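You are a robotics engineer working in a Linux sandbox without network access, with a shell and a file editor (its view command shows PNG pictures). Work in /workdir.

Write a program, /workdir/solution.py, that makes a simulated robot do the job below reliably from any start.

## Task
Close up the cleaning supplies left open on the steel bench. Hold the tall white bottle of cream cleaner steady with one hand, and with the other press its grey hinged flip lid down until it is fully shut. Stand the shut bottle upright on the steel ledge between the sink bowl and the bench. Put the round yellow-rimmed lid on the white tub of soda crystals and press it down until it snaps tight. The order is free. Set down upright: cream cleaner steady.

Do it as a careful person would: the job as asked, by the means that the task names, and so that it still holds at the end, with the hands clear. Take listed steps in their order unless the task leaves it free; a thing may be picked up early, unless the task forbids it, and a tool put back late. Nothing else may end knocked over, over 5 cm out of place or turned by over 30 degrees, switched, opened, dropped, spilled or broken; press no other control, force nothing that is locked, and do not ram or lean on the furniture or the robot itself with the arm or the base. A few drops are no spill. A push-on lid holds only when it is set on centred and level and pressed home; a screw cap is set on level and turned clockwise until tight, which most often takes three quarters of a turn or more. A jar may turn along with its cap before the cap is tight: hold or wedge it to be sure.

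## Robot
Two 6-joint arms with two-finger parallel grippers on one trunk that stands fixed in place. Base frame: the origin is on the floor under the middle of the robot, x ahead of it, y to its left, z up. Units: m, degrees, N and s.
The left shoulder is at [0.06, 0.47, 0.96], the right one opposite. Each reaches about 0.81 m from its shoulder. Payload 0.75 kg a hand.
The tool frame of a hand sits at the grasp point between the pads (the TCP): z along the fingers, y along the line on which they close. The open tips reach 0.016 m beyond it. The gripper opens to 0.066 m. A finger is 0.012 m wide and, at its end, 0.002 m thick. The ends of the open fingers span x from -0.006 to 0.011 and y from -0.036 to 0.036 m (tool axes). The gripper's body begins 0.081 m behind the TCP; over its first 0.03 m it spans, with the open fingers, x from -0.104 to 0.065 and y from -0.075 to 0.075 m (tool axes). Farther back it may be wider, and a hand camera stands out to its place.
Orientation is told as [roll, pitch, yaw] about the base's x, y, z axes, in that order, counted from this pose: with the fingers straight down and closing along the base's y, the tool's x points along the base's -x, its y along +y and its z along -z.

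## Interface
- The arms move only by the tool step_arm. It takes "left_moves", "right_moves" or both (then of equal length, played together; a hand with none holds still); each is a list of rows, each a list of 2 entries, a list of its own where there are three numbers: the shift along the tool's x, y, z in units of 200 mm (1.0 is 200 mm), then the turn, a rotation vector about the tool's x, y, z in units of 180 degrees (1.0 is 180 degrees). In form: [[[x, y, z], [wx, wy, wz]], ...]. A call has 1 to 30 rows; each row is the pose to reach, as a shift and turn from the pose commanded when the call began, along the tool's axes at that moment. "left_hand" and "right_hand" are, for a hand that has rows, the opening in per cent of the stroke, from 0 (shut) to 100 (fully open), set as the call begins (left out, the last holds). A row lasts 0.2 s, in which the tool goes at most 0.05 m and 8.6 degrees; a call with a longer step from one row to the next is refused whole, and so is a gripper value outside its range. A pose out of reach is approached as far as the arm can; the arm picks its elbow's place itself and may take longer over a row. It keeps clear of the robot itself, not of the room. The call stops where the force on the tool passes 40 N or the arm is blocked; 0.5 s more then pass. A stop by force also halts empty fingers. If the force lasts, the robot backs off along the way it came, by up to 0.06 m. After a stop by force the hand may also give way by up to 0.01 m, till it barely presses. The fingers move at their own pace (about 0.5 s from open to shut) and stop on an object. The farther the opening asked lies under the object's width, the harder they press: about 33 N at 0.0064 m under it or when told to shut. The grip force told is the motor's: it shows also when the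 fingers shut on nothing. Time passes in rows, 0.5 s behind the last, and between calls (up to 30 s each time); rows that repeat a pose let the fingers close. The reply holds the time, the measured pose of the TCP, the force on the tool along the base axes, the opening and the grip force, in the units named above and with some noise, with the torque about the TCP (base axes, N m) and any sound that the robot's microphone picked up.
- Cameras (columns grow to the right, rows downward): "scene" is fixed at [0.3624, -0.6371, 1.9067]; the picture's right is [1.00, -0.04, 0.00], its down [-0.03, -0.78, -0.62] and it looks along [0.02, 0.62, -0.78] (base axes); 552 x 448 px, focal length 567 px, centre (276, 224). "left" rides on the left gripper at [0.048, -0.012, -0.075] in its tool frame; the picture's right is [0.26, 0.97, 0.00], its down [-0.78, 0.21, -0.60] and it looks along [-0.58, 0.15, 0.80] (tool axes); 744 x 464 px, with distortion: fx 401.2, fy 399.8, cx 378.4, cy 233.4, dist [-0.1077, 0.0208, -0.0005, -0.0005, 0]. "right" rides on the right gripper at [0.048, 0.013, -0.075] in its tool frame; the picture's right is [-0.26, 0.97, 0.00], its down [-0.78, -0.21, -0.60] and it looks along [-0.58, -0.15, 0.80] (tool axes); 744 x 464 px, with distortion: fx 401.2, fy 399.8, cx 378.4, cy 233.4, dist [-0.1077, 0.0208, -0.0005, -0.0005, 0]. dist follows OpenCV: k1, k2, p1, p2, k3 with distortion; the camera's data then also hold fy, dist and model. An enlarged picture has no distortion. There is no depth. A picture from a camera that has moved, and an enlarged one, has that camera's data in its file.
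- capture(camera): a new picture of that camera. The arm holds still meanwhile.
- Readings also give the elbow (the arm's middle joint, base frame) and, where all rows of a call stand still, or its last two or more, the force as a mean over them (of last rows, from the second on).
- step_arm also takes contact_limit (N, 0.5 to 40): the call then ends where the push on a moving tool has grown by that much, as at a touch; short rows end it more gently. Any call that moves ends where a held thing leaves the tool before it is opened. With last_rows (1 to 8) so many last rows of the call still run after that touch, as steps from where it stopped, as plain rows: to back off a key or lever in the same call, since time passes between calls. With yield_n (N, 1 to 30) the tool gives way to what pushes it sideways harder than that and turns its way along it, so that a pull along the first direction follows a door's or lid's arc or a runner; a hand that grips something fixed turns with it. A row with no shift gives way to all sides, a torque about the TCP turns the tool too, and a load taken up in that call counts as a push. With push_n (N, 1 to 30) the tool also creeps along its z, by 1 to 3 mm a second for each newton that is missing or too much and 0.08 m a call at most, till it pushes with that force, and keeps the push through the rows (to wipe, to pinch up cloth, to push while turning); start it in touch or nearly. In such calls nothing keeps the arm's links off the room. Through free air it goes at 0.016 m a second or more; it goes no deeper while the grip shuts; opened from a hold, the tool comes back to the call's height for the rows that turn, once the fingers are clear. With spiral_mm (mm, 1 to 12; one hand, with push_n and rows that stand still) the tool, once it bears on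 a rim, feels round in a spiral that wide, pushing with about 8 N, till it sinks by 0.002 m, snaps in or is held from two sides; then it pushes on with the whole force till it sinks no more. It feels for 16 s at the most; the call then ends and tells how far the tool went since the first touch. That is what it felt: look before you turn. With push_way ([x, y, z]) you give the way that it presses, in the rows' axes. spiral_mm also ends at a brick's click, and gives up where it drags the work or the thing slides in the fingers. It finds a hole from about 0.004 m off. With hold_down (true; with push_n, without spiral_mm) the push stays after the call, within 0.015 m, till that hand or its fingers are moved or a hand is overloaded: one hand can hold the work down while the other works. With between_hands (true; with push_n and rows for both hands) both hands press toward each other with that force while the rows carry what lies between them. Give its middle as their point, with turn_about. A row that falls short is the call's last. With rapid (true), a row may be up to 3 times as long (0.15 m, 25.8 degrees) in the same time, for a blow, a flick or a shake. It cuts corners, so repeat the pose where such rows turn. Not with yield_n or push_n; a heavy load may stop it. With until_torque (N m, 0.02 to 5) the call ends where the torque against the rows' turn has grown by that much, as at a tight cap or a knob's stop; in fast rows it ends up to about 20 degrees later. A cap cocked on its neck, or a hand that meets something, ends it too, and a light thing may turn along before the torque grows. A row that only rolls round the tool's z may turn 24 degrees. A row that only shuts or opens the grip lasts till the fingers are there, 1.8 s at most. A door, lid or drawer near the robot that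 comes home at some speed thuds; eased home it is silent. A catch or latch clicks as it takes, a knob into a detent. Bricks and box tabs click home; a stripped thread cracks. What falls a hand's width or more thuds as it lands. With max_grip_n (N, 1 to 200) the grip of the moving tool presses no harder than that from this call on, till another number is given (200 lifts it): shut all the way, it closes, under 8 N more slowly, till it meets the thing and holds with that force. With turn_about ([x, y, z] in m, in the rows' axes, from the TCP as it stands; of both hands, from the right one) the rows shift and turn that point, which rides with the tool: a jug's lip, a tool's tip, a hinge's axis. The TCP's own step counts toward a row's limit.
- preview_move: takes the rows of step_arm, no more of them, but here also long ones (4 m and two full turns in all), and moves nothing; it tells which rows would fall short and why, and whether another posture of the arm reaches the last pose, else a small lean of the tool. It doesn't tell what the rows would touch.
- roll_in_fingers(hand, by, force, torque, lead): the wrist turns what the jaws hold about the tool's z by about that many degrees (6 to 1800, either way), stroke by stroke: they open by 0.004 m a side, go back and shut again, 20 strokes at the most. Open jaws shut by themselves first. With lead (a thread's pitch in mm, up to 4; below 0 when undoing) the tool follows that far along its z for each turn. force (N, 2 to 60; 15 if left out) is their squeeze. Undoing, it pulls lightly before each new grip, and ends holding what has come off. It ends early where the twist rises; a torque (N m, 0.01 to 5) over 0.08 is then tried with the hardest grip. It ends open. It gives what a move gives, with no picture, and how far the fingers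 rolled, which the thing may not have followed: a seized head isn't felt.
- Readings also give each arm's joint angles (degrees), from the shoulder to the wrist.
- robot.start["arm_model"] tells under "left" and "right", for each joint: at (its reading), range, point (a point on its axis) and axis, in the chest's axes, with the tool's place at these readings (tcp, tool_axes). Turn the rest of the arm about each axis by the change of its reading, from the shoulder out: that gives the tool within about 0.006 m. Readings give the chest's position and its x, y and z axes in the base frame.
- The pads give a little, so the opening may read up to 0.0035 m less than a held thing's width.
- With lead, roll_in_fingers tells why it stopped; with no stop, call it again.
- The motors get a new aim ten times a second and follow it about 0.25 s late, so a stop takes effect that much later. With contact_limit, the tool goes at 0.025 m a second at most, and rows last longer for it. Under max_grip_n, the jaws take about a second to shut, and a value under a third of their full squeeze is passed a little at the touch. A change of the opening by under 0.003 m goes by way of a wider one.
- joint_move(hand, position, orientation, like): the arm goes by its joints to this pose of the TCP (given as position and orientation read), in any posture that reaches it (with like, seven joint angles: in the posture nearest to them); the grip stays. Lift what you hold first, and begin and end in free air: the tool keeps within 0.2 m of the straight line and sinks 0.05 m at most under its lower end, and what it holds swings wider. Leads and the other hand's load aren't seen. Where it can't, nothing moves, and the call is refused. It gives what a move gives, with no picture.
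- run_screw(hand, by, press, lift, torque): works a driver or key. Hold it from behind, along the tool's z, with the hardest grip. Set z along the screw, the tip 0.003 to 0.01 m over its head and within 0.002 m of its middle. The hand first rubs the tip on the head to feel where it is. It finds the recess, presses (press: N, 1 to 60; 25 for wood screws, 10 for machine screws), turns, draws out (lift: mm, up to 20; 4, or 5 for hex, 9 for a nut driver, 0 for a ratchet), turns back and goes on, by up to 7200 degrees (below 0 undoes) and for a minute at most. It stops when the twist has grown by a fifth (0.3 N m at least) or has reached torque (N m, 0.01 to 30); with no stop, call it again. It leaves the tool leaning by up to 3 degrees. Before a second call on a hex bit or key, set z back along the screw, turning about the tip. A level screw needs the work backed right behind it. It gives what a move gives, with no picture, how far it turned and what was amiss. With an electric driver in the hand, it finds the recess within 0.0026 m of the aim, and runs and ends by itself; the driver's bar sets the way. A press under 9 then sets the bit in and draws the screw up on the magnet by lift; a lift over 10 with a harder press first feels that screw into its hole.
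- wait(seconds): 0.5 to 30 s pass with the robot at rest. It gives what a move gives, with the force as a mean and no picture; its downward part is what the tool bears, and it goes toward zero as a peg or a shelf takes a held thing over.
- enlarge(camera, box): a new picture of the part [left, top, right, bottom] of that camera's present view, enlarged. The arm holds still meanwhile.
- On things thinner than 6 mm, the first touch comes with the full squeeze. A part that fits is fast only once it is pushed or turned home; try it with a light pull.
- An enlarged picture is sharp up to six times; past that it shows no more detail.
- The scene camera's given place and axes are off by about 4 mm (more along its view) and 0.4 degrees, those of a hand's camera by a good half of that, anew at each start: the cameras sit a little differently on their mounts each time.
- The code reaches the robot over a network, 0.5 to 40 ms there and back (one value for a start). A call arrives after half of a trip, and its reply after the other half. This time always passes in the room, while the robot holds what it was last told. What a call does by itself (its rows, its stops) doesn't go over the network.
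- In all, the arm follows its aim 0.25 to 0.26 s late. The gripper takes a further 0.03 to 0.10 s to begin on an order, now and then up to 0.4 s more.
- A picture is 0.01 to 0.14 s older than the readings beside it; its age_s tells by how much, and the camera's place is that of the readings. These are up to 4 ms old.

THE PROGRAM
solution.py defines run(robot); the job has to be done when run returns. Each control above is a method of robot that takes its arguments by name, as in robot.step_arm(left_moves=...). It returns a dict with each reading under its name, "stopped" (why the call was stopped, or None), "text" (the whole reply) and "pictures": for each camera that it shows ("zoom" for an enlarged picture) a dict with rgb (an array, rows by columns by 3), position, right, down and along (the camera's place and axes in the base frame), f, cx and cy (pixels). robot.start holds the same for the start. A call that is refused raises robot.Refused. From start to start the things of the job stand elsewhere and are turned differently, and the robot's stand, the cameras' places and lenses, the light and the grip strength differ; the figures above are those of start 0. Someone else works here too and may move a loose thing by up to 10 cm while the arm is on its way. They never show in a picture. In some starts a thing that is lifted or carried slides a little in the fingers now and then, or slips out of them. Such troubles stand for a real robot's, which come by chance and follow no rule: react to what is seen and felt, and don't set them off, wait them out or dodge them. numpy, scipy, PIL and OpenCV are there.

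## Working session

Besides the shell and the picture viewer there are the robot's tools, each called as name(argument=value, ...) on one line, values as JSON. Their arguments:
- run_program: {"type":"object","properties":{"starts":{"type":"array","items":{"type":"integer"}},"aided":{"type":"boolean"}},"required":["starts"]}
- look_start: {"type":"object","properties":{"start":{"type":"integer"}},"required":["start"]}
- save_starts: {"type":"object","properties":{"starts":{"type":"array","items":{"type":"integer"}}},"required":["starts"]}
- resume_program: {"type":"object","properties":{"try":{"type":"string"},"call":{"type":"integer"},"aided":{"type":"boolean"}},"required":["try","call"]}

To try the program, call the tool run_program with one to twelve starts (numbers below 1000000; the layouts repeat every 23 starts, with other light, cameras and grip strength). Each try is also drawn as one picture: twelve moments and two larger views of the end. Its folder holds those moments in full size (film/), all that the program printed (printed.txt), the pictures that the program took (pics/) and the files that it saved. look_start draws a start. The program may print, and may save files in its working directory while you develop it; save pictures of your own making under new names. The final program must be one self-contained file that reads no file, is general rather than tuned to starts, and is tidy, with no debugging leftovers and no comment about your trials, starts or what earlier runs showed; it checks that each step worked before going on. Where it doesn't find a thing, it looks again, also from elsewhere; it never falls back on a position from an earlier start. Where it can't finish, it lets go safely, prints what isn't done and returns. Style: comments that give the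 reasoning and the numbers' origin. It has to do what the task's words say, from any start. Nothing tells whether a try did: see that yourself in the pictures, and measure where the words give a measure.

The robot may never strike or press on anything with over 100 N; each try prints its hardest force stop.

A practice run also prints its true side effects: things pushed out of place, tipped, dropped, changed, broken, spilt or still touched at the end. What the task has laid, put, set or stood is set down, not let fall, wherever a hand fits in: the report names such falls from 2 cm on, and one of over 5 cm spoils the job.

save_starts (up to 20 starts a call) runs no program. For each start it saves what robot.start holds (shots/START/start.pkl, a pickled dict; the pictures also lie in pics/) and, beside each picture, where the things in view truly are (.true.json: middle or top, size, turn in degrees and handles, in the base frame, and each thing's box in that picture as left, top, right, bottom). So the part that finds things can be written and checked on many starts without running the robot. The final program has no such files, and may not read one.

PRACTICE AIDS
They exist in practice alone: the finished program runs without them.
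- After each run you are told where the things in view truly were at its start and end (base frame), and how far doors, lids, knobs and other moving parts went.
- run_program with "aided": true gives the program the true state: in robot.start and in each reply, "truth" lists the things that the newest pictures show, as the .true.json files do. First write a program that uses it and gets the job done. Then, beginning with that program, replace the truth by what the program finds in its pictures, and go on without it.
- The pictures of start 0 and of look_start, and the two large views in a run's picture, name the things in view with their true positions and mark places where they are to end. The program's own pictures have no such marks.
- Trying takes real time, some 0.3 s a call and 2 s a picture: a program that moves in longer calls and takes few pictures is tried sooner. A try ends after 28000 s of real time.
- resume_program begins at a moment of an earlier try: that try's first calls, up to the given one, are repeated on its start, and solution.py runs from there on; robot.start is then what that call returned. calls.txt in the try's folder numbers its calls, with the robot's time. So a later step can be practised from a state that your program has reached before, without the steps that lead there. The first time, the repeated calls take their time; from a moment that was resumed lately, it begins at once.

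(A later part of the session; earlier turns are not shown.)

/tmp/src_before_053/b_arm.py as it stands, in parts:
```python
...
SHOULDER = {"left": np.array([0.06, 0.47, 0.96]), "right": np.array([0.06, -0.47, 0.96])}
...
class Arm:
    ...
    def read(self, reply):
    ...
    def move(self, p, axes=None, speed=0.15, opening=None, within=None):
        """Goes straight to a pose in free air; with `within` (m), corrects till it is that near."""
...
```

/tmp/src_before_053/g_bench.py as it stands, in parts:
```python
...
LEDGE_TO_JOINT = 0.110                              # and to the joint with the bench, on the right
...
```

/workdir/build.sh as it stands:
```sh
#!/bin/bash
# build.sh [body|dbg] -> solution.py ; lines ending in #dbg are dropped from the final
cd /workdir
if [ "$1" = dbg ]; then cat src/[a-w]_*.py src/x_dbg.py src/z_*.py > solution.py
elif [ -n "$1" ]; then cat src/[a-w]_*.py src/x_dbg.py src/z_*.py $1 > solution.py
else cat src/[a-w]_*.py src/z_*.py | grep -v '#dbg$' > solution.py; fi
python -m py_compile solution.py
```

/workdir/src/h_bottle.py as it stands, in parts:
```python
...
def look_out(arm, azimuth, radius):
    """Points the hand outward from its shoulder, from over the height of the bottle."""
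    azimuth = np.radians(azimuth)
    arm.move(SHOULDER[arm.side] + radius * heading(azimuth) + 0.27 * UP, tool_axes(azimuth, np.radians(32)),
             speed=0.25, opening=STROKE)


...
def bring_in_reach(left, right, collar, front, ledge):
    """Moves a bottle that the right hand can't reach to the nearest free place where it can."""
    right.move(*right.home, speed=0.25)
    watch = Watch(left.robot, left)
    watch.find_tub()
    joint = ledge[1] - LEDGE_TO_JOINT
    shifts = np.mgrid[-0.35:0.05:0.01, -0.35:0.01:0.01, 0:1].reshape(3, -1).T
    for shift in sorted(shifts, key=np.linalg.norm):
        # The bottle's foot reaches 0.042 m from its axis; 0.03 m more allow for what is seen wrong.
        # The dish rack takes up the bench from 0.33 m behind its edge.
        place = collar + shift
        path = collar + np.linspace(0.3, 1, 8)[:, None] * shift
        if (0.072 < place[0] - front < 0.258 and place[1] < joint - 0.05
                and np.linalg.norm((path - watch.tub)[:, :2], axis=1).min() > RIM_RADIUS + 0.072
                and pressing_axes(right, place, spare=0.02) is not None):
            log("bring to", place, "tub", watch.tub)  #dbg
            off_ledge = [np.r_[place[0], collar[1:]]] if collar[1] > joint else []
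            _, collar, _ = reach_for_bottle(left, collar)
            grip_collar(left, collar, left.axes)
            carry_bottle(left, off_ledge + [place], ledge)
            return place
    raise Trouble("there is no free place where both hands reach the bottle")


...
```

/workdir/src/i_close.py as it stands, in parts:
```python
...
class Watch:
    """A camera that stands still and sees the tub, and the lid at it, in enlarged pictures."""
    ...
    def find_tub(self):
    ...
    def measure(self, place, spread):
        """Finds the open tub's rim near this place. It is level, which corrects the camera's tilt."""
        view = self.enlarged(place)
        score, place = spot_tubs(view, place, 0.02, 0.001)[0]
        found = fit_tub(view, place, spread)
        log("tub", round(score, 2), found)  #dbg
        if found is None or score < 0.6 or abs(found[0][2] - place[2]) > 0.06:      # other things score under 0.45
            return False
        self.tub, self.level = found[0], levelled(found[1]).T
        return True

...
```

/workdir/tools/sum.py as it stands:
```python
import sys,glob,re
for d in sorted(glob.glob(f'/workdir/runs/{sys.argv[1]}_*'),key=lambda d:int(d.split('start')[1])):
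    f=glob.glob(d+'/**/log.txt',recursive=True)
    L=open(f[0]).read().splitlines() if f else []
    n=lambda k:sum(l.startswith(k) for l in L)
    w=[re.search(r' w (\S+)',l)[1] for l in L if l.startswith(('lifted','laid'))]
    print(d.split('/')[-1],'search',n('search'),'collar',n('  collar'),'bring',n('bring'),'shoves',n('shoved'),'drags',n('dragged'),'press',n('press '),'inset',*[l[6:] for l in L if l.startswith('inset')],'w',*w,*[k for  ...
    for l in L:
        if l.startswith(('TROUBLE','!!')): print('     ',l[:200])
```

```bash
cd /workdir && cat src/c_view.py src/d_lid.py src/f_tub.py
```

```text
# ---------------------------------------------------------------- pictures

class View:
    """A picture with its camera: from points to pixels and from pixels to rays."""

    def __init__(self, picture):
        self.rgb = np.asarray(picture["rgb"], np.float32)
        self.eye = np.array(picture["position"], float)
        self.axes = np.array([picture["right"], picture["down"], picture["along"]], float).T
        self.focal = np.array([picture["f"], picture.get("fy") or picture["f"]], float)
        self.centre = np.array([picture["cx"], picture["cy"]], float) - 0.5
        dist = picture.get("dist")
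        self.dist = np.zeros(5) if dist is None else np.array(dist, float)
        self.size = np.array(self.rgb.shape[1::-1])

    def bend(self, xy):
        k1, k2, p1, p2, k3 = self.dist
        x, y = xy[..., 0], xy[..., 1]
        r2 = np.minimum(x * x + y * y, 3.0)
        scale = 1 + r2 * (k1 + r2 * (k2 + r2 * k3))
        return np.stack([x * scale + 2 * p1 * x * y + p2 * (r2 + 2 * x * x),
                         y * scale + p1 * (r2 + 2 * y * y) + 2 * p2 * x * y], -1)

    def pixels(self, points):
        local = (np.asarray(points) - self.eye) @ self.axes
        return self.bend(local[..., :2] / np.maximum(local[..., 2:], 1e-3)) * self.focal + self.centre

    def rays(self, pixels):
        bent = (np.asarray(pixels, float) - self.centre) / self.focal
        xy = bent.copy()
        for _ in range(12 if self.dist.any() else 0):
            xy += bent - self.bend(xy)
        return np.concatenate([xy, np.ones_like(xy[..., :1])], -1) @ self.axes.T

    def on_plane(self, pixels, point, normal=UP):
        rays = self.rays(pixels)
        return self.eye + rays * (((point - self.eye) @ normal) / (rays @ normal))[..., None]

    def turn(self, rotation, about):
        """Corrects the camera's pose by a turn about a point."""
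        self.eye, self.axes = about + rotation @ (self.eye - about), rotation @ self.axes

    def inside(self, pixels, margin=1):
        return np.all((pixels >= margin) & (pixels <= self.size - 1 - margin), -1)


def sample(image, pixels):
    """The image's values at pixels given as an array of any shape."""
    flat = np.asarray(pixels, np.float32).reshape(-1, 2)
    count = len(flat)
    flat = np.concatenate([flat, np.zeros((-count % 256, 2), np.float32)]).reshape(-1, 256, 2)
    values = cv2.remap(image, flat[..., 0], flat[..., 1], cv2.INTER_LINEAR, borderMode=cv2.BORDER_REPLICATE)
    return values.reshape(-1, *image.shape[2:])[:count].reshape(pixels.shape[:-1] + image.shape[2:])


def ring(centre, radius, angles, normal=UP):
    axes = levelled(normal)
    spokes = np.cos(angles)[:, None] * axes[:, 0] + np.sin(angles)[:, None] * axes[:, 1]
    return centre + np.multiply.outer(radius, spokes)


# The three edges that outline an open finger's end in its own camera, for the finger on +y
# (tool axes, m; fitted to the hand pictures): the tip, the far inner edge, the near outer edge.
FINGER_EDGES = np.array([[[-0.0015, 0.0330, 0.0161], [0.0081, 0.0330, 0.0161]],
                         [[-0.0015, 0.0330, 0.0161], [-0.0142, 0.0365, -0.0199]],
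                         [[0.0081, 0.0359, 0.0161], [0.0124, 0.0443, -0.0045]]])


def mount_shift(view, p, axes):
    """Where the camera truly sits on its hand, from the outline of the open fingers.

    Returns the shift from its told place (tool axes), or None if the fingers don't stand out."""
    edges = np.concatenate([FINGER_EDGES, FINGER_EDGES * [1, -1, 1]])
    shares = np.linspace(0.12, 0.88, 14)[:, None]
    points = edges[:, None, 0] + shares * (edges[:, 1] - edges[:, 0])[:, None]
    light = cv2.GaussianBlur(np.log(view.rgb.mean(2) + 8), (0, 0), 0.8)

    def seen(points, shift):
        return view.pixels(p + (points - shift) @ axes.T)

    pixels = seen(points, 0)
    along = unit(pixels[:, -1] - pixels[:, 0])
    out = np.stack([-along[:, 1], along[:, 0]], 1)
    middles = np.repeat(seen(np.array([[0.002, 0.037, 0.003], [0.002, -0.037, 0.003]]), 0), 3, 0)
    out = (out * np.sign(np.sum(out * (pixels[:, 7] - middles), 1))[:, None])[:, None]
    # The mounts are off by about 2 mm: search three times that.
    grid = np.mgrid[-6:6.1:0.5, -5:5.1:0.5, -8:8.1:2].reshape(3, -1).T / 1000
    pixels = seen(points[:, ::2], grid[:, None, None])
    step = sample(light, pixels + 2 * out) - sample(light, pixels - 2 * out)
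    shift = grid[np.argmax(np.clip(step, -0.1, 0.25).sum((1, 2)))]
    offsets = np.arange(-4, 4.01, 0.25)
    for _ in range(2):
        pixels = seen(points, shift)
        across = sample(view.rgb.mean(2), pixels[:, :, None] + offsets[:, None] * out[:, None])
        slope = ndimage.gaussian_filter1d(across, 3, axis=2, order=1)
        found = pixels + offsets[slope.argmax(2)][..., None] * out
        good = slope.max(2) > 0.7
        if good[:3].sum() < 20 or good[3:].sum() < 20:
            return None
        fit = least_squares(lambda mm: np.r_[np.sum((seen(points, mm / 1000) - found) * out, 2)[good], 0.3 * mm],
                            shift * 1000, loss="cauchy", f_scale=0.7)
        shift = fit.x / 1000
    return shift if np.median(np.abs(fit.fun[:-3])) < 0.6 else None


# ---------------------------------------------------------------- the tub's lid in pictures

LID_RADIUS = 0.058
LABEL_OVER_SKIRT = 0.0075                           # the pictures give the label's plane
TOP_OVER_LABEL = 0.0025
BAND_RADII = (0.0483, 0.0421)                       # the label's blue band, outside and inside


def band_outlines(view):
    """Runs of pixels where blue meets yellow. Glare pales both, so weaker colours are tried too."""
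    red, green, blue = np.moveaxis(view.rgb, 2, 0)
    for strength in (1.0, 0.5, 0.2):
        yellow = ((red > (1 + 0.7 * strength) * blue + 15) & (green > (1 + 0.35 * strength) * blue + 10)
                  & (red > 0.95 * green) & (green > 0.55 * red))
        navy = (blue > (1 + 0.4 * strength) * red + 10) & (blue > (1 + 0.15 * strength) * green)
        border = navy & ndimage.binary_dilation(yellow, iterations=3)
        groups, count = ndimage.label(ndimage.binary_dilation(border, iterations=3))
        sizes = np.bincount(groups[border], minlength=count + 1)
        for group in np.argsort(-sizes)[:3]:
            if sizes[group] >= 40:
                yield np.argwhere(border & (groups == group))[::sizes[group] // 200 + 1, ::-1].astype(float)


def band_edges(view, centre, normal, reach):
    """Pixels on the outer and the inner edge of the blue band, near where a pose puts them."""
    angles = np.linspace(0, 2 * np.pi, 120, endpoint=False)
    edges = []
    for radius, outward in zip(BAND_RADII, (1, -1)):
        pixels = view.pixels(ring(centre, radius + outward * np.linspace(-reach, reach, 31), angles, normal))
        colour = sample(view.rgb, pixels)
        dark, bright = colour[:4].mean(0), colour[-4:].mean(0)
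        good = view.inside(pixels).all(0) & (dark[:, 2] > dark[:, 0] + 15) & (bright[:, 0] > dark[:, 0] + 25)
        rise = np.maximum(bright[:, 0] - dark[:, 0], 1)
        at = np.clip(np.sum(np.clip((bright[:, 0] - colour[..., 0]) / rise, 0, 1), 0) - 0.5, 0, 29.99)
        k, spoke = at.astype(int), np.arange(len(angles))
        edge = pixels[k, spoke] + (at - k)[:, None] * (pixels[k + 1, spoke] - pixels[k, spoke])
        edges.append(edge[good])
    return edges


def fit_rings(view, edges, radii, centre, normal, spread, noise):
    """The pose of concentric circles from edge pixels; `spread` (rad) is the doubt in `normal`."""
    rays = view.rays(np.concatenate(edges))
    radius = np.concatenate([np.full(len(e), r) for e, r in zip(edges, radii)])
    axes = levelled(normal)

    def pose(x):
        return centre + x[:3] / 1000, unit(normal + (x[3] * axes[:, 0] + x[4] * axes[:, 1]) / 100)

    def misses(x):
        middle, n = pose(x)
        spokes = view.eye + rays * (((middle - view.eye) @ n) / (rays @ n))[:, None] - middle
        return np.linalg.norm(spokes, axis=1) - radius

    def misfit(x):
        # Stray pixels count less and less with their distance; the doubt in the normal does not.
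        miss = misses(x) / noise
        return np.r_[miss * np.sqrt(2 / (1 + np.hypot(1, miss))), x[3:] / 100 / spread]

    x = least_squares(misfit, np.zeros(5)).x
    return (*pose(x), np.abs(misses(x)))


def find_lid(view, height, normal=UP, spread=0.1):
    """Middle and normal of the lid's label, or None. `height` is only a first guess at its z."""
    best = None
    for pixels in band_outlines(view):
        # A circle through the outline; its size tells how far off the lid truly is.
        flat = view.on_plane(pixels, height * UP)[:, :2]
        a, b, c = np.linalg.lstsq(np.c_[2 * flat, np.ones(len(flat))], np.sum(flat ** 2, 1), rcond=None)[0]
        size = np.sqrt(max(c + a * a + b * b, 1e-6)) / BAND_RADII[0]
        if not 0.4 < size < 2.5:
            continue
        centre = view.eye + (np.array([a, b, height]) - view.eye) / size
        centre, tilted, _ = fit_rings(view, [pixels], [BAND_RADII[0] - 0.0005], centre, normal, spread / 4, 0.001)
        for reach in (0.003, 0.0025, 0.0022):
            edges = band_edges(view, centre, tilted, reach)
            if min(map(len, edges)) < 25:
                break
            centre, tilted, miss = fit_rings(view, edges, BAND_RADII, centre, tilted, spread, 0.0002)
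        else:
            fitting = int(np.sum(miss < 0.0004))
            if fitting > 60 and (best is None or fitting > best[2]):
                best = (centre, tilted, fitting)
            if fitting > 200:                       # of 240 points on the two edges
                break
    return best


def bite_on_lid(view, centre, normal):
    """How far in from its rim a finger lies on the lid; 0 if there is none on the label."""
    grid = np.moveaxis(np.mgrid[-0.045:0.045:0.0005, -0.045:0.045:0.0005], 0, 2)
    radius = np.linalg.norm(grid, axis=2)
    colour = sample(view.rgb, view.pixels(centre + grid @ levelled(normal)[:, :2].T))
    red, _, blue = np.moveaxis(colour / np.median(colour[radius < 0.038], axis=0), 2, 0)
    # Against the white of the label the finger is black, while the print is blue or thin.
    dark = ndimage.binary_opening((blue < 0.4) & (blue < 1.6 * red) & (radius < 0.045), iterations=2)
    return LID_RADIUS - radius[dark].min(initial=LID_RADIUS)


def hide_lid(view, centre, normal):
    """Blanks the lid out of the picture: its blue band could pass for a stripe of the tub."""
    angles = np.linspace(0, 2 * np.pi, 40)
    outline = np.concatenate([ring(centre + z * normal, LID_RADIUS, angles, normal)
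                              for z in (TOP_OVER_LABEL, -LABEL_OVER_SKIRT)])
    cv2.fillConvexPoly(view.rgb, cv2.convexHull(np.int32(view.pixels(outline))), (np.nan,) * 3)


# ---------------------------------------------------------------- the tub in pictures

# Measured in enlarged pictures: the rim shows as a thin bright line, with a blue stripe under it.
TUB_HEIGHT = 0.107
RIM_RADIUS = 0.0541
STRIPE = (0.0531, 0.0132)                           # its radius, and how far it lies under the rim
FOOT_STRIPE = (0.0458, 0.1035)                      # the same for the blue stripe at the foot
TUB_REGION = np.array([0.45, -0.12, 0.995])         # the rim is looked for within 0.25 m of this


def spot_tubs(view, middle, reach, step, covered=False):
    """Likely middles of the tub's rim within `reach` of `middle`, as (score, place), best first.
    When the lid may cover the rim, the stripes count for more, and what is hidden counts a little:
    a tub in full view scores over 0.55, a hidden place 0.3 and other things less."""
    pixel = np.linalg.norm(middle - view.eye) / view.focal[0]
    soft = np.log(cv2.GaussianBlur(view.rgb, (0, 0), max(0.5, 0.4 * step / pixel)) + 8)
    count, margin = int(reach / step), int(0.07 / step)
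    grid = np.moveaxis(np.mgrid[-count - margin:count + margin + 1, -count - margin:count + margin + 1], 0, 2)
    flat = middle[:2] + step * grid
    width = max(0.002, 1.3 * pixel)

    def evidence(image, circle, angles, contrast):
        """For every middle: on what share of a circle `contrast(inside, on, outside)` reaches 1."""
        pixels = view.pixels(np.dstack([flat, np.full(flat.shape[:2], middle[2] - circle[1])]))
        above = np.where(view.inside(pixels), sample(image, pixels), np.nan)
        total = 0
        for angle in angles:
            spots = np.rint(np.outer(circle[0] + width * np.array([-1, 0, 1]), heading(angle)[:2]) / step)
            values = [above[i:i + 2 * count + 1, j:j + 2 * count + 1] for i, j in spots.astype(int) + margin]
            total += np.nan_to_num(np.clip(contrast(*values), 0, 1), nan=0.3 * covered)
        return total / len(angles)

    def bright_line(inner, on, outer):
        return (on - np.minimum(inner, outer)) / 0.15

    light, blue = soft.mean(2), soft[..., 2] - soft[..., 0]
    toward = bearing(view.eye - middle)
    near, far = toward + np.linspace(-1.1, 1.1, 22), toward + np.pi + np.linspace(-1.9, 1.9, 30)
    stripe = evidence(blue, STRIPE, near, lambda inner, on, outer: (on - np.maximum(inner, outer)) / 0.08)
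    if covered:
        # The near rim has the white wall outside it. What is darker on the outside is the foot.
        near_rim = evidence(light, (RIM_RADIUS, 0), near, lambda inner, on, outer: (on - inner) / 0.15)
        far_rim = evidence(light, (RIM_RADIUS, 0), far, bright_line)
        foot = evidence(blue, FOOT_STRIPE, near, lambda inner, on, outer: (on - outer) / 0.25)
        unmoved = np.exp(-np.sum((step * grid[margin:-margin, margin:-margin] / 0.007) ** 2, 2))
        score = 0.15 * near_rim + 0.25 * far_rim + 0.3 * stripe + 0.3 * foot + 0.05 * unmoved
    else:
        rim = evidence(light, (RIM_RADIUS, 0), np.linspace(0, 2 * np.pi, 48, endpoint=False), bright_line)
        score = 0.6 * rim + 0.4 * ndimage.maximum_filter(stripe, 3)
    score = ndimage.gaussian_filter(score, 0.6)
    peaks = np.argwhere(score == ndimage.maximum_filter(score, int(0.04 / step)))
    peaks = sorted(peaks, key=lambda at: -score[tuple(at)])[:3]
    return [(score[tuple(at)], middle + step * np.r_[at - count, 0]) for at in peaks]


def fit_tub(view, middle, spread):
    """Middle and normal of the open tub's rim from a rough place, or None. `spread` (rad) is the
    doubt in the camera's tilt, and so in the rim's distance and size."""
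    pixel = np.linalg.norm(middle - view.eye) / view.focal[0]
    light = np.log(cv2.GaussianBlur(view.rgb.mean(2), (0, 0), 0.6) + 8)
    angles, normal = np.linspace(0, 2 * np.pi, 150, endpoint=False), UP
    for reach in (0.003 + 0.03 * spread, 0.0025, 0.0015):
        radii = RIM_RADIUS + np.arange(-reach - 0.002, reach + 0.002, 0.0001)
        pixels = view.pixels(ring(middle, radii, angles, normal))
        profile = sample(light, pixels)
        # A line, not a step: brighter than what lies on either side.
        lift = profile[20:-20] - np.maximum(profile[8:-32], profile[32:-8])
        step = profile[20:-20] - np.minimum(profile[8:-32], profile[32:-8])
        strength = np.sqrt(np.maximum(lift, 0) * np.maximum(step, 0))
        found = pixels[20 + strength.argmax(0), np.arange(len(angles))]
        good = (strength.max(0) > 0.03) & view.inside(found)
        if good.sum() < 50:
            return None
        middle, normal, miss = fit_rings(view, [found[good]], [RIM_RADIUS], middle, normal, spread, 0.0003)
    fits = np.sum(miss < max(0.0005, pixel)) > 75 and np.arccos(normal[2]) < 0.02 + 1.5 * spread
    return (middle, normal) if fits else None
```

```bash
cd /workdir && cp -r src /tmp/src_before_059 && python - <<'EOF'
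p='src/h_bottle.py'
s=open(p).read()
old='''    right.move(*right.home, speed=0.25)
    watch = Watch(left.robot, left)
    watch.find_tub()
    joint = ledge[1] - LEDGE_TO_JOINT
    shifts = np.mgrid[-0.35:0.05:0.01, -0.35:0.01:0.01, 0:1].reshape(3, -1).T
    for shift in sorted(shifts, key=np.linalg.norm):
'''
new='''    def effort(shift):
        # Stretched past 0.63 m, the loaded left arm has so much friction that it reads as a push.
        return np.linalg.norm(shift) + 2 * max(0, np.linalg.norm((collar + shift - SHOULDER["left"])[:2]) - 0.63)

    right.move(*right.home, speed=0.25)             # neither hand may hide the tub
    look_out(left, -52, 0.28)
    watch = Watch(left.robot, left)
    watch.find_tub()
    joint = ledge[1] - LEDGE_TO_JOINT
    shifts = np.mgrid[-0.35:0.05:0.01, -0.35:0.03:0.01, 0:1].reshape(3, -1).T
    for shift in sorted(shifts, key=effort):
'''
assert old in s
s=s.replace(old,new)
open(p,'w').write(s)
p='src/i_close.py'
s=open(p).read()
old="if found is None or score < 0.6 or abs(found[0][2] - place[2]) > 0.06:      # other things score under 0.45"
new="if found is None or score < 0.53 or abs(found[0][2] - place[2]) > 0.06:     # other things score under 0.45"
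assert old in s
s=s.replace(old,new)
open(p,'w').write(s)
EOF
grep -h "^tub " runs/0[4-5]*/log.txt | awk '{ if ($3=="None") print "none",$2; else print "fit",$2}' | sort | uniq -c | head -90; ./build.sh dbg
```

```text
      1 fit 0.59
      2 fit 0.6
      1 fit 0.61
      1 fit 0.62
      2 fit 0.63
      7 fit 0.64
      1 fit 0.65
      2 fit 0.66
      2 fit 0.67
      4 fit 0.68
      3 fit 0.7
      3 fit 0.71
      4 fit 0.72
      4 fit 0.73
      3 fit 0.74
      4 fit 0.75
      3 fit 0.76
      1 fit 0.77
      5 fit 0.78
      1 fit 0.79
      2 fit 0.82
      3 fit 0.83
      8 fit 0.84
      3 fit 0.85
      8 fit 0.86
      7 fit 0.87
      5 fit 0.88
      9 fit 0.89
     22 fit 0.9
     11 fit 0.91
     17 fit 0.92
     21 fit 0.93
      9 fit 0.94
     17 fit 0.95
     13 fit 0.96
      3 fit 0.97
      2 fit 0.98
      1 none 0.35
      1 none 0.36
      1 none 0.37
      2 none 0.38
      4 none 0.39
      1 none 0.4
      1 none 0.41
      4 none 0.42
      4 none 0.43
      1 none 0.44
      1 none 0.49
      1 none 0.5
      1 none 0.51
      1 none 0.53
      1 none 0.64
      1 none 0.69
      1 none 0.87
      1 none 0.92
      1 none 0.97
```

run_program(starts=[1126,137,133,134,123,125,160,183])

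```text
start 1126: the program ran to its end; ended at 219 s after 139 calls; force stops 0; side effects: none; picture: runs/059_start1126/film.png
truly, at the start (base frame, m): cream cleaner bottle middle [0.533, 0.014, 1.036], turned -171.0 degrees; cream cleaner flip lid middle [0.542, 0.006, 1.193], turned to 50.0 degrees (shut 0.0, open 165.0); sink ledge top [0.64, 0.195, 0.88], turned -90.0 degrees; soda crystals tub middle [0.393, -0.126, 0.942], turned 25.0 degrees; lid middle [0.42, -0.33, 0.893], turned -90.0 degrees; dish brush middle [0.628, -0.53, 0.908], turned 86.0 degrees; teaspoon middle [0.58, -0.635, 0.895], turned -88.0 degrees
truly, at the end (base frame, m): cream cleaner bottle middle [0.625, 0.192, 1.028], turned -143.0 degrees; cream cleaner flip lid middle [0.625, 0.192, 1.177], turned to -0.0 degrees (shut 0.0, open 165.0); soda crystals tub middle [0.395, -0.125, 0.942], turned 25.0 degrees; teaspoon middle [0.58, -0.635, 0.895], turned -88.0 degrees
truly, parts that move: cream cleaner flip lid turns from 0 (shut) to 165 (open) degrees: 50 at the start, -0 to 50 on the way, -0 at the end; dish soap dispenser push pad slides from 0 (shut) to 12 (open) mm: -0 at the start, -0 to -0 on the way, -0 at the end; spray trigger turns from 0 (shut) to 20 (open) degrees: -0 at the start, -0 to -0 on the way, -0 at the end; tap spout turns from -55 (shut) to 55 (open) degrees: 0 at the start, 0 to 0 on the way, 0 at the end
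All done.

start 137: the program ran to its end; ended at 199 s after 140 calls; force stops 0; side effects: none; picture: runs/059_start137/film.png
truly, at the start (base frame, m): cream cleaner bottle middle [0.533, 0.014, 1.036], turned -171.0 degrees; cream cleaner flip lid middle [0.542, 0.006, 1.193], turned to 50.0 degrees (shut 0.0, open 165.0); sink ledge top [0.64, 0.195, 0.88], turned -90.0 degrees; soda crystals tub middle [0.393, -0.126, 0.942], turned 25.0 degrees; lid middle [0.42, -0.33, 0.893], turned -90.0 degrees; dish brush middle [0.628, -0.53, 0.908], turned 86.0 degrees; teaspoon middle [0.58, -0.635, 0.895], turned -88.0 degrees
truly, at the end (base frame, m): cream cleaner bottle middle [0.629, 0.187, 1.028], turned -144.0 degrees; cream cleaner flip lid middle [0.629, 0.187, 1.177], turned to -0.0 degrees (shut 0.0, open 165.0); soda crystals tub middle [0.396, -0.126, 0.942], turned 25.0 degrees; teaspoon middle [0.58, -0.635, 0.895], turned -88.0 degrees
truly, parts that move: cream cleaner flip lid turns from 0 (shut) to 165 (open) degrees: 50 at the start, -0 to 50 on the way, -0 at the end; dish soap dispenser push pad slides from 0 (shut) to 12 (open) mm: -0 at the start, -0 to -0 on the way, -0 at the end; spray trigger turns from 0 (shut) to 20 (open) degrees: -0 at the start, -0 to -0 on the way, -0 at the end; tap spout turns from -55 (shut) to 55 (open) degrees: 0 at the start, 0 to 0 on the way, 0 at the end; glasswasher program dial turns from 0 (shut) to 240 (open) degrees: 0 at the start, 0 to 0 on the way, 0 at the end; top drawer slides from 0 (shut) to 420 (open) mm: 0 at the start, 0 to 0 on the way, 0 at the end
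All done.

start 133: the program ran to its end; ended at 238 s after 141 calls; force stops 0; side effects: none; picture: runs/059_start133/film.png
truly, at the start (base frame, m): cream cleaner bottle middle [0.49, 0.076, 1.036], turned -2.0 degrees; cream cleaner flip lid middle [0.483, 0.086, 1.193], turned to 50.0 degrees (shut 0.0, open 165.0); sink ledge top [0.59, 0.245, 0.88], turned -90.0 degrees; soda crystals tub middle [0.362, -0.144, 0.942], turned 5.0 degrees; lid middle [0.37, -0.28, 0.893], turned -90.0 degrees; teaspoon middle [0.53, -0.585, 0.895], turned -88.0 degrees; dish brush middle [0.578, -0.48, 0.908], turned 86.0 degrees
truly, at the end (base frame, m): cream cleaner bottle middle [0.587, 0.238, 1.028], turned 16.0 degrees; cream cleaner flip lid middle [0.588, 0.238, 1.177], turned to -0.0 degrees (shut 0.0, open 165.0); soda crystals tub middle [0.363, -0.143, 0.942], turned 5.0 degrees; teaspoon middle [0.53, -0.585, 0.895], turned -88.0 degrees; cereal bowl middle [0.585, -0.73, 0.922], turned -90.0 degrees
truly, parts that move: cream cleaner flip lid turns from 0 (shut) to 165 (open) degrees: 50 at the start, -0 to 50 on the way, -0 at the end; dish soap dispenser push pad slides from 0 (shut) to 12 (open) mm: -0 at the start, -0 to -0 on the way, -0 at the end; spray trigger turns from 0 (shut) to 20 (open) degrees: -0 at the start, -0 to -0 on the way, -0 at the end; tap spout turns from -55 (shut) to 55 (open) degrees: 0 at the start, 0 to 0 on the way, 0 at the end; glasswasher start button slides from 0 (shut) to 2 (open) mm: -0 at the start, -0 to -0 on the way, -0 at the end; glasswasher program dial turns from 0 (shut) to 240 (open) degrees: 0 at the start, 0 to 0 on the way, 0 at the end; top drawer slides from 0 (shut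) to 420 (open) mm: 0 at the start, 0 to 0 on the way, 0 at the end
All done.

start 134: the program ran to its end; ended at 262 s after 192 calls; force stops 0; side effects: none; picture: runs/059_start134/film.png
truly, at the start (base frame, m): cream cleaner bottle middle [0.513, 0.085, 1.036], turned 54.0 degrees; cream cleaner flip lid middle [0.501, 0.085, 1.193], turned to 50.0 degrees (shut 0.0, open 165.0); sink ledge top [0.64, 0.245, 0.88], turned -90.0 degrees; soda crystals tub middle [0.387, -0.108, 0.942], turned 132.0 degrees; lid middle [0.42, -0.28, 0.893], turned -90.0 degrees; teaspoon middle [0.58, -0.585, 0.895], turned -88.0 degrees; dish brush middle [0.628, -0.48, 0.908], turned 86.0 degrees
truly, at the end (base frame, m): cream cleaner bottle middle [0.633, 0.228, 1.028], turned 91.0 degrees; cream cleaner flip lid middle [0.633, 0.228, 1.177], turned to -0.0 degrees (shut 0.0, open 165.0); sink ledge top [0.64, 0.245, 0.88], turned -90.0 degrees; soda crystals tub middle [0.389, -0.108, 0.942], turned 133.0 degrees; teaspoon middle [0.58, -0.585, 0.895], turned -88.0 degrees
truly, parts that move: cream cleaner flip lid turns from 0 (shut) to 165 (open) degrees: 50 at the start, -0 to 50 on the way, -0 at the end; dish soap dispenser push pad slides from 0 (shut) to 12 (open) mm: -0 at the start, -0 to -0 on the way, -0 at the end; tap lever turns from 0 (shut) to 38 (open) degrees: 0 at the start, 0 to 0 on the way, 0 at the end; tap spout turns from -55 (shut) to 55 (open) degrees: 0 at the start, 0 to 0 on the way, 0 at the end; spray trigger turns from 0 (shut) to 20 (open) degrees: -0 at the start, -0 to -0 on the way, -0 at the end; glasswasher program dial turns from 0 (shut) to 240 (open) degrees: 0 at the start, 0 to 0 on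 the way, 0 at the end; top drawer slides from 0 (shut) to 420 (open) mm: 0 at the start, 0 to 0 on the way, 0 at the end; glasswasher power button slides from 0 (shut) to 2 (open) mm: -0 at the start, -0 to -0 on the way, -0 at the end
close_bottle: the bottle slipped out of the fingers
close_bottle: the bottle slipped out of the fingers
All done.

start 123: the program ran to its end; ended at 226 s after 144 calls; force stops 0; side effects: none; picture: runs/059_start123/film.png
truly, at the start (base frame, m): cream cleaner bottle middle [0.526, 0.044, 1.036], turned -58.0 degrees; cream cleaner flip lid middle [0.53, 0.056, 1.193], turned to 50.0 degrees (shut 0.0, open 165.0); sink ledge top [0.69, 0.245, 0.88], turned -90.0 degrees; soda crystals tub middle [0.464, -0.12, 0.942], turned 132.0 degrees; lid middle [0.47, -0.28, 0.893], turned -90.0 degrees; teaspoon middle [0.63, -0.585, 0.895], turned -88.0 degrees
truly, at the end (base frame, m): cream cleaner bottle middle [0.679, 0.238, 1.028], turned -37.0 degrees; cream cleaner flip lid middle [0.679, 0.238, 1.177], turned to -0.0 degrees (shut 0.0, open 165.0); soda crystals tub middle [0.465, -0.119, 0.942], turned 132.0 degrees
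truly, parts that move: cream cleaner flip lid turns from 0 (shut) to 165 (open) degrees: 50 at the start, -0 to 50 on the way, -0 at the end; dish soap dispenser push pad slides from 0 (shut) to 12 (open) mm: -0 at the start, -0 to -0 on the way, -0 at the end; spray trigger turns from 0 (shut) to 20 (open) degrees: -0 at the start, -0 to -0 on the way, -0 at the end; tap spout turns from -55 (shut) to 55 (open) degrees: 0 at the start, 0 to 0 on the way, 0 at the end; glasswasher start button slides from 0 (shut) to 2 (open) mm: -0 at the start, -0 to -0 on the way, -0 at the end; glasswasher program dial turns from 0 (shut) to 240 (open) degrees: 0 at the start, 0 to 0 on the way, 0 at the end; top drawer slides from 0 (shut) to 420 (open) mm: 0 at the start, 0 to 0 on the way, 0 at the end; glasswasher power button slides from 0 (shut) to 2 (open) mm: -0 at the start, -0 to -0 on the way, -0 at the end
All done.

start 125: the program ran to its end; ended at 214 s after 141 calls; force stops 0; side effects: none; picture: runs/059_start125/film.png
truly, at the start (base frame, m): cream cleaner bottle middle [0.488, 0.036, 1.036], turned -82.0 degrees; cream cleaner flip lid middle [0.497, 0.045, 1.193], turned to 50.0 degrees (shut 0.0, open 165.0); sink ledge top [0.64, 0.245, 0.88], turned -90.0 degrees; soda crystals tub middle [0.444, -0.114, 0.942], turned -66.0 degrees; lid middle [0.42, -0.28, 0.893], turned -90.0 degrees; teaspoon middle [0.58, -0.585, 0.895], turned -88.0 degrees; dish brush middle [0.628, -0.48, 0.908], turned 86.0 degrees
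truly, at the end (base frame, m): cream cleaner bottle middle [0.657, 0.237, 1.028], turned -49.0 degrees; cream cleaner flip lid middle [0.657, 0.237, 1.177], turned to -0.0 degrees (shut 0.0, open 165.0); sink ledge top [0.64, 0.245, 0.88], turned -90.0 degrees; soda crystals tub middle [0.447, -0.112, 0.942], turned -68.0 degrees; folding stool middle [0.049, 0.662, 0.518], turned -90.0 degrees
truly, parts that move: cream cleaner flip lid turns from 0 (shut) to 165 (open) degrees: 50 at the start, -0 to 50 on the way, -0 at the end; dish soap dispenser push pad slides from 0 (shut) to 12 (open) mm: -0 at the start, -0 to -0 on the way, -0 at the end; spray trigger turns from 0 (shut) to 20 (open) degrees: -0 at the start, -0 to -0 on the way, -0 at the end; tap lever turns from 0 (shut) to 38 (open) degrees: 0 at the start, 0 to 0 on the way, 0 at the end; tap spout turns from -55 (shut) to 55 (open) degrees: 0 at the start, 0 to 0 on the way, 0 at the end; glasswasher start button slides from 0 (shut) to 2 (open) mm: -0 at the start, -0 to -0 on the way, -0 at the end; glasswasher program dial turns from 0 (shut) to 240 (open) degrees: 0 at the start, 0 to 0 on the way, 0 at the end
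All done.

start 160: the program ran to its end; ended at 229 s after 144 calls; force stops 0; side effects: none; picture: runs/059_start160/film.png
truly, at the start (base frame, m): cream cleaner bottle middle [0.533, 0.014, 1.036], turned -171.0 degrees; cream cleaner flip lid middle [0.542, 0.006, 1.193], turned to 50.0 degrees (shut 0.0, open 165.0); soda crystals tub middle [0.393, -0.126, 0.942], turned 25.0 degrees; lid middle [0.42, -0.33, 0.893], turned -90.0 degrees; dish brush middle [0.628, -0.53, 0.908], turned 86.0 degrees; teaspoon middle [0.58, -0.635, 0.895], turned -88.0 degrees
truly, at the end (base frame, m): cream cleaner bottle middle [0.622, 0.193, 1.028], turned -143.0 degrees; cream cleaner flip lid middle [0.621, 0.193, 1.177], turned to -0.0 degrees (shut 0.0, open 165.0); soda crystals tub middle [0.396, -0.126, 0.942], turned 26.0 degrees; folding stool middle [0.049, 0.612, 0.518], turned -90.0 degrees
truly, parts that move: cream cleaner flip lid turns from 0 (shut) to 165 (open) degrees: 50 at the start, -0 to 50 on the way, -0 at the end; dish soap dispenser push pad slides from 0 (shut) to 12 (open) mm: -0 at the start, -0 to -0 on the way, -0 at the end; spray trigger turns from 0 (shut) to 20 (open) degrees: -0 at the start, -0 to -0 on the way, -0 at the end; tap lever turns from 0 (shut) to 38 (open) degrees: 0 at the start, 0 to 0 on the way, 0 at the end; tap spout turns from -55 (shut) to 55 (open) degrees: 0 at the start, 0 to 0 on the way, 0 at the end; glasswasher program dial turns from 0 (shut) to 240 (open) degrees: 0 at the start, 0 to 0 on the way, 0 at the end
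All done.

start 183: the program ran to its end; ended at 216 s after 139 calls; force stops 0; side effects: none; picture: runs/059_start183/film.png
truly, at the start (base frame, m): cream cleaner bottle middle [0.533, 0.014, 1.036], turned -171.0 degrees; cream cleaner flip lid middle [0.542, 0.006, 1.193], turned to 50.0 degrees (shut 0.0, open 165.0); sink ledge top [0.64, 0.195, 0.88], turned -90.0 degrees; soda crystals tub middle [0.393, -0.126, 0.942], turned 25.0 degrees; lid middle [0.42, -0.33, 0.893], turned -90.0 degrees; dish brush middle [0.628, -0.53, 0.908], turned 86.0 degrees; teaspoon middle [0.58, -0.635, 0.895], turned -88.0 degrees
truly, at the end (base frame, m): cream cleaner bottle middle [0.63, 0.193, 1.028], turned -145.0 degrees; cream cleaner flip lid middle [0.63, 0.193, 1.177], turned to -0.0 degrees (shut 0.0, open 165.0); soda crystals tub middle [0.394, -0.126, 0.942], turned 25.0 degrees; teaspoon middle [0.58, -0.635, 0.895], turned -88.0 degrees
truly, parts that move: cream cleaner flip lid turns from 0 (shut) to 165 (open) degrees: 50 at the start, -0 to 50 on the way, -0 at the end; dish soap dispenser push pad slides from 0 (shut) to 12 (open) mm: -0 at the start, -0 to -0 on the way, -0 at the end; spray trigger turns from 0 (shut) to 20 (open) degrees: -0 at the start, -0 to -0 on the way, -0 at the end; tap lever turns from 0 (shut) to 38 (open) degrees: 0 at the start, 0 to 0 on the way, 0 at the end; tap spout turns from -55 (shut) to 55 (open) degrees: 0 at the start, 0 to 0 on the way, 0 at the end; glasswasher program dial turns from 0 (shut) to 240 (open) degrees: 0 at the start, 0 to 0 on the way, 0 at the end; top drawer slides from 0 (shut) to 420 (open) mm: 0 at the start, 0 to 0 on the way, 0 at the end
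All done.
```

```bash
cd /workdir; python tools/sum.py 059 | cut -c1-260; grep -h "bring to" runs/059_*/log.txt; grep -c snap runs/059_*/log.txt
```

```text
059_start123 search 1 collar 15 bring 1 shoves 2 drags 0 press 1 inset 132 18 w 0.0051 0.0051 click snap
059_start125 search 1 collar 14 bring 1 shoves 2 drags 0 press 2 inset 129 22 w 0.0053 0.0055 click snap
059_start133 search 1 collar 15 bring 1 shoves 2 drags 0 press 1 inset 133 21 w 0.0051 0.0052 click snap
059_start134 search 3 collar 22 bring 1 shoves 2 drags 0 press 2 inset 139 21 w 0.0044 0.0047 click snap
      !! ['stopped in row 2 (left hand): the held thing left the tool; the commanded pose is now the measured one']
      TROUBLE close_bottle: Trouble('the bottle slipped out of the fingers')
      !! ['stopped in row 1 (left hand): the held thing left the tool; the commanded pose is now the measured one']
      TROUBLE close_bottle: Trouble('the bottle slipped out of the fingers')
059_start137 search 1 collar 15 bring 1 shoves 2 drags 0 press 1 inset 139 17 w 0.0045 0.0045 click snap
059_start160 search 1 collar 17 bring 1 shoves 2 drags 0 press 1 inset 139 17 w 0.0044 0.0047 click snap
059_start183 search 1 collar 14 bring 1 shoves 2 drags 0 press 1 inset 131 18 w 0.0047 0.0048 click snap
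059_start1126 search 1 collar 15 bring 1 shoves 2 drags 0 press 1 inset 130 17 w 0.0042 0.0042 click snap
bring to [0.4705 0.0009 1.1472] tub [ 0.3974 -0.1232  0.9921]
bring to [0.4533 0.0161 1.1759] tub [ 0.4596 -0.1146  1.001 ]
bring to [0.4591 0.0165 1.1627] tub [ 0.4482 -0.1154  0.9907]
bring to [0.4418 0.0285 1.1697] tub [ 0.3536 -0.1443  0.9948]
bring to [0.4476 0.0228 1.1599] tub [ 0.3884 -0.1031  1.0018]
bring to [ 0.4707 -0.0003  1.1479] tub [ 0.3798 -0.126   0.9936]
bring to [0.4697 0.0015 1.1476] tub [ 0.3957 -0.1261  1.0001]
bring to [0.4702 0.0006 1.1471] tub [ 0.3927 -0.1237  0.9927]
runs/059_start1126/log.txt:1
runs/059_start123/log.txt:1
runs/059_start125/log.txt:1
runs/059_start133/log.txt:1
runs/059_start134/log.txt:1
runs/059_start137/log.txt:1
runs/059_start160/log.txt:1
runs/059_start183/log.txt:1
```

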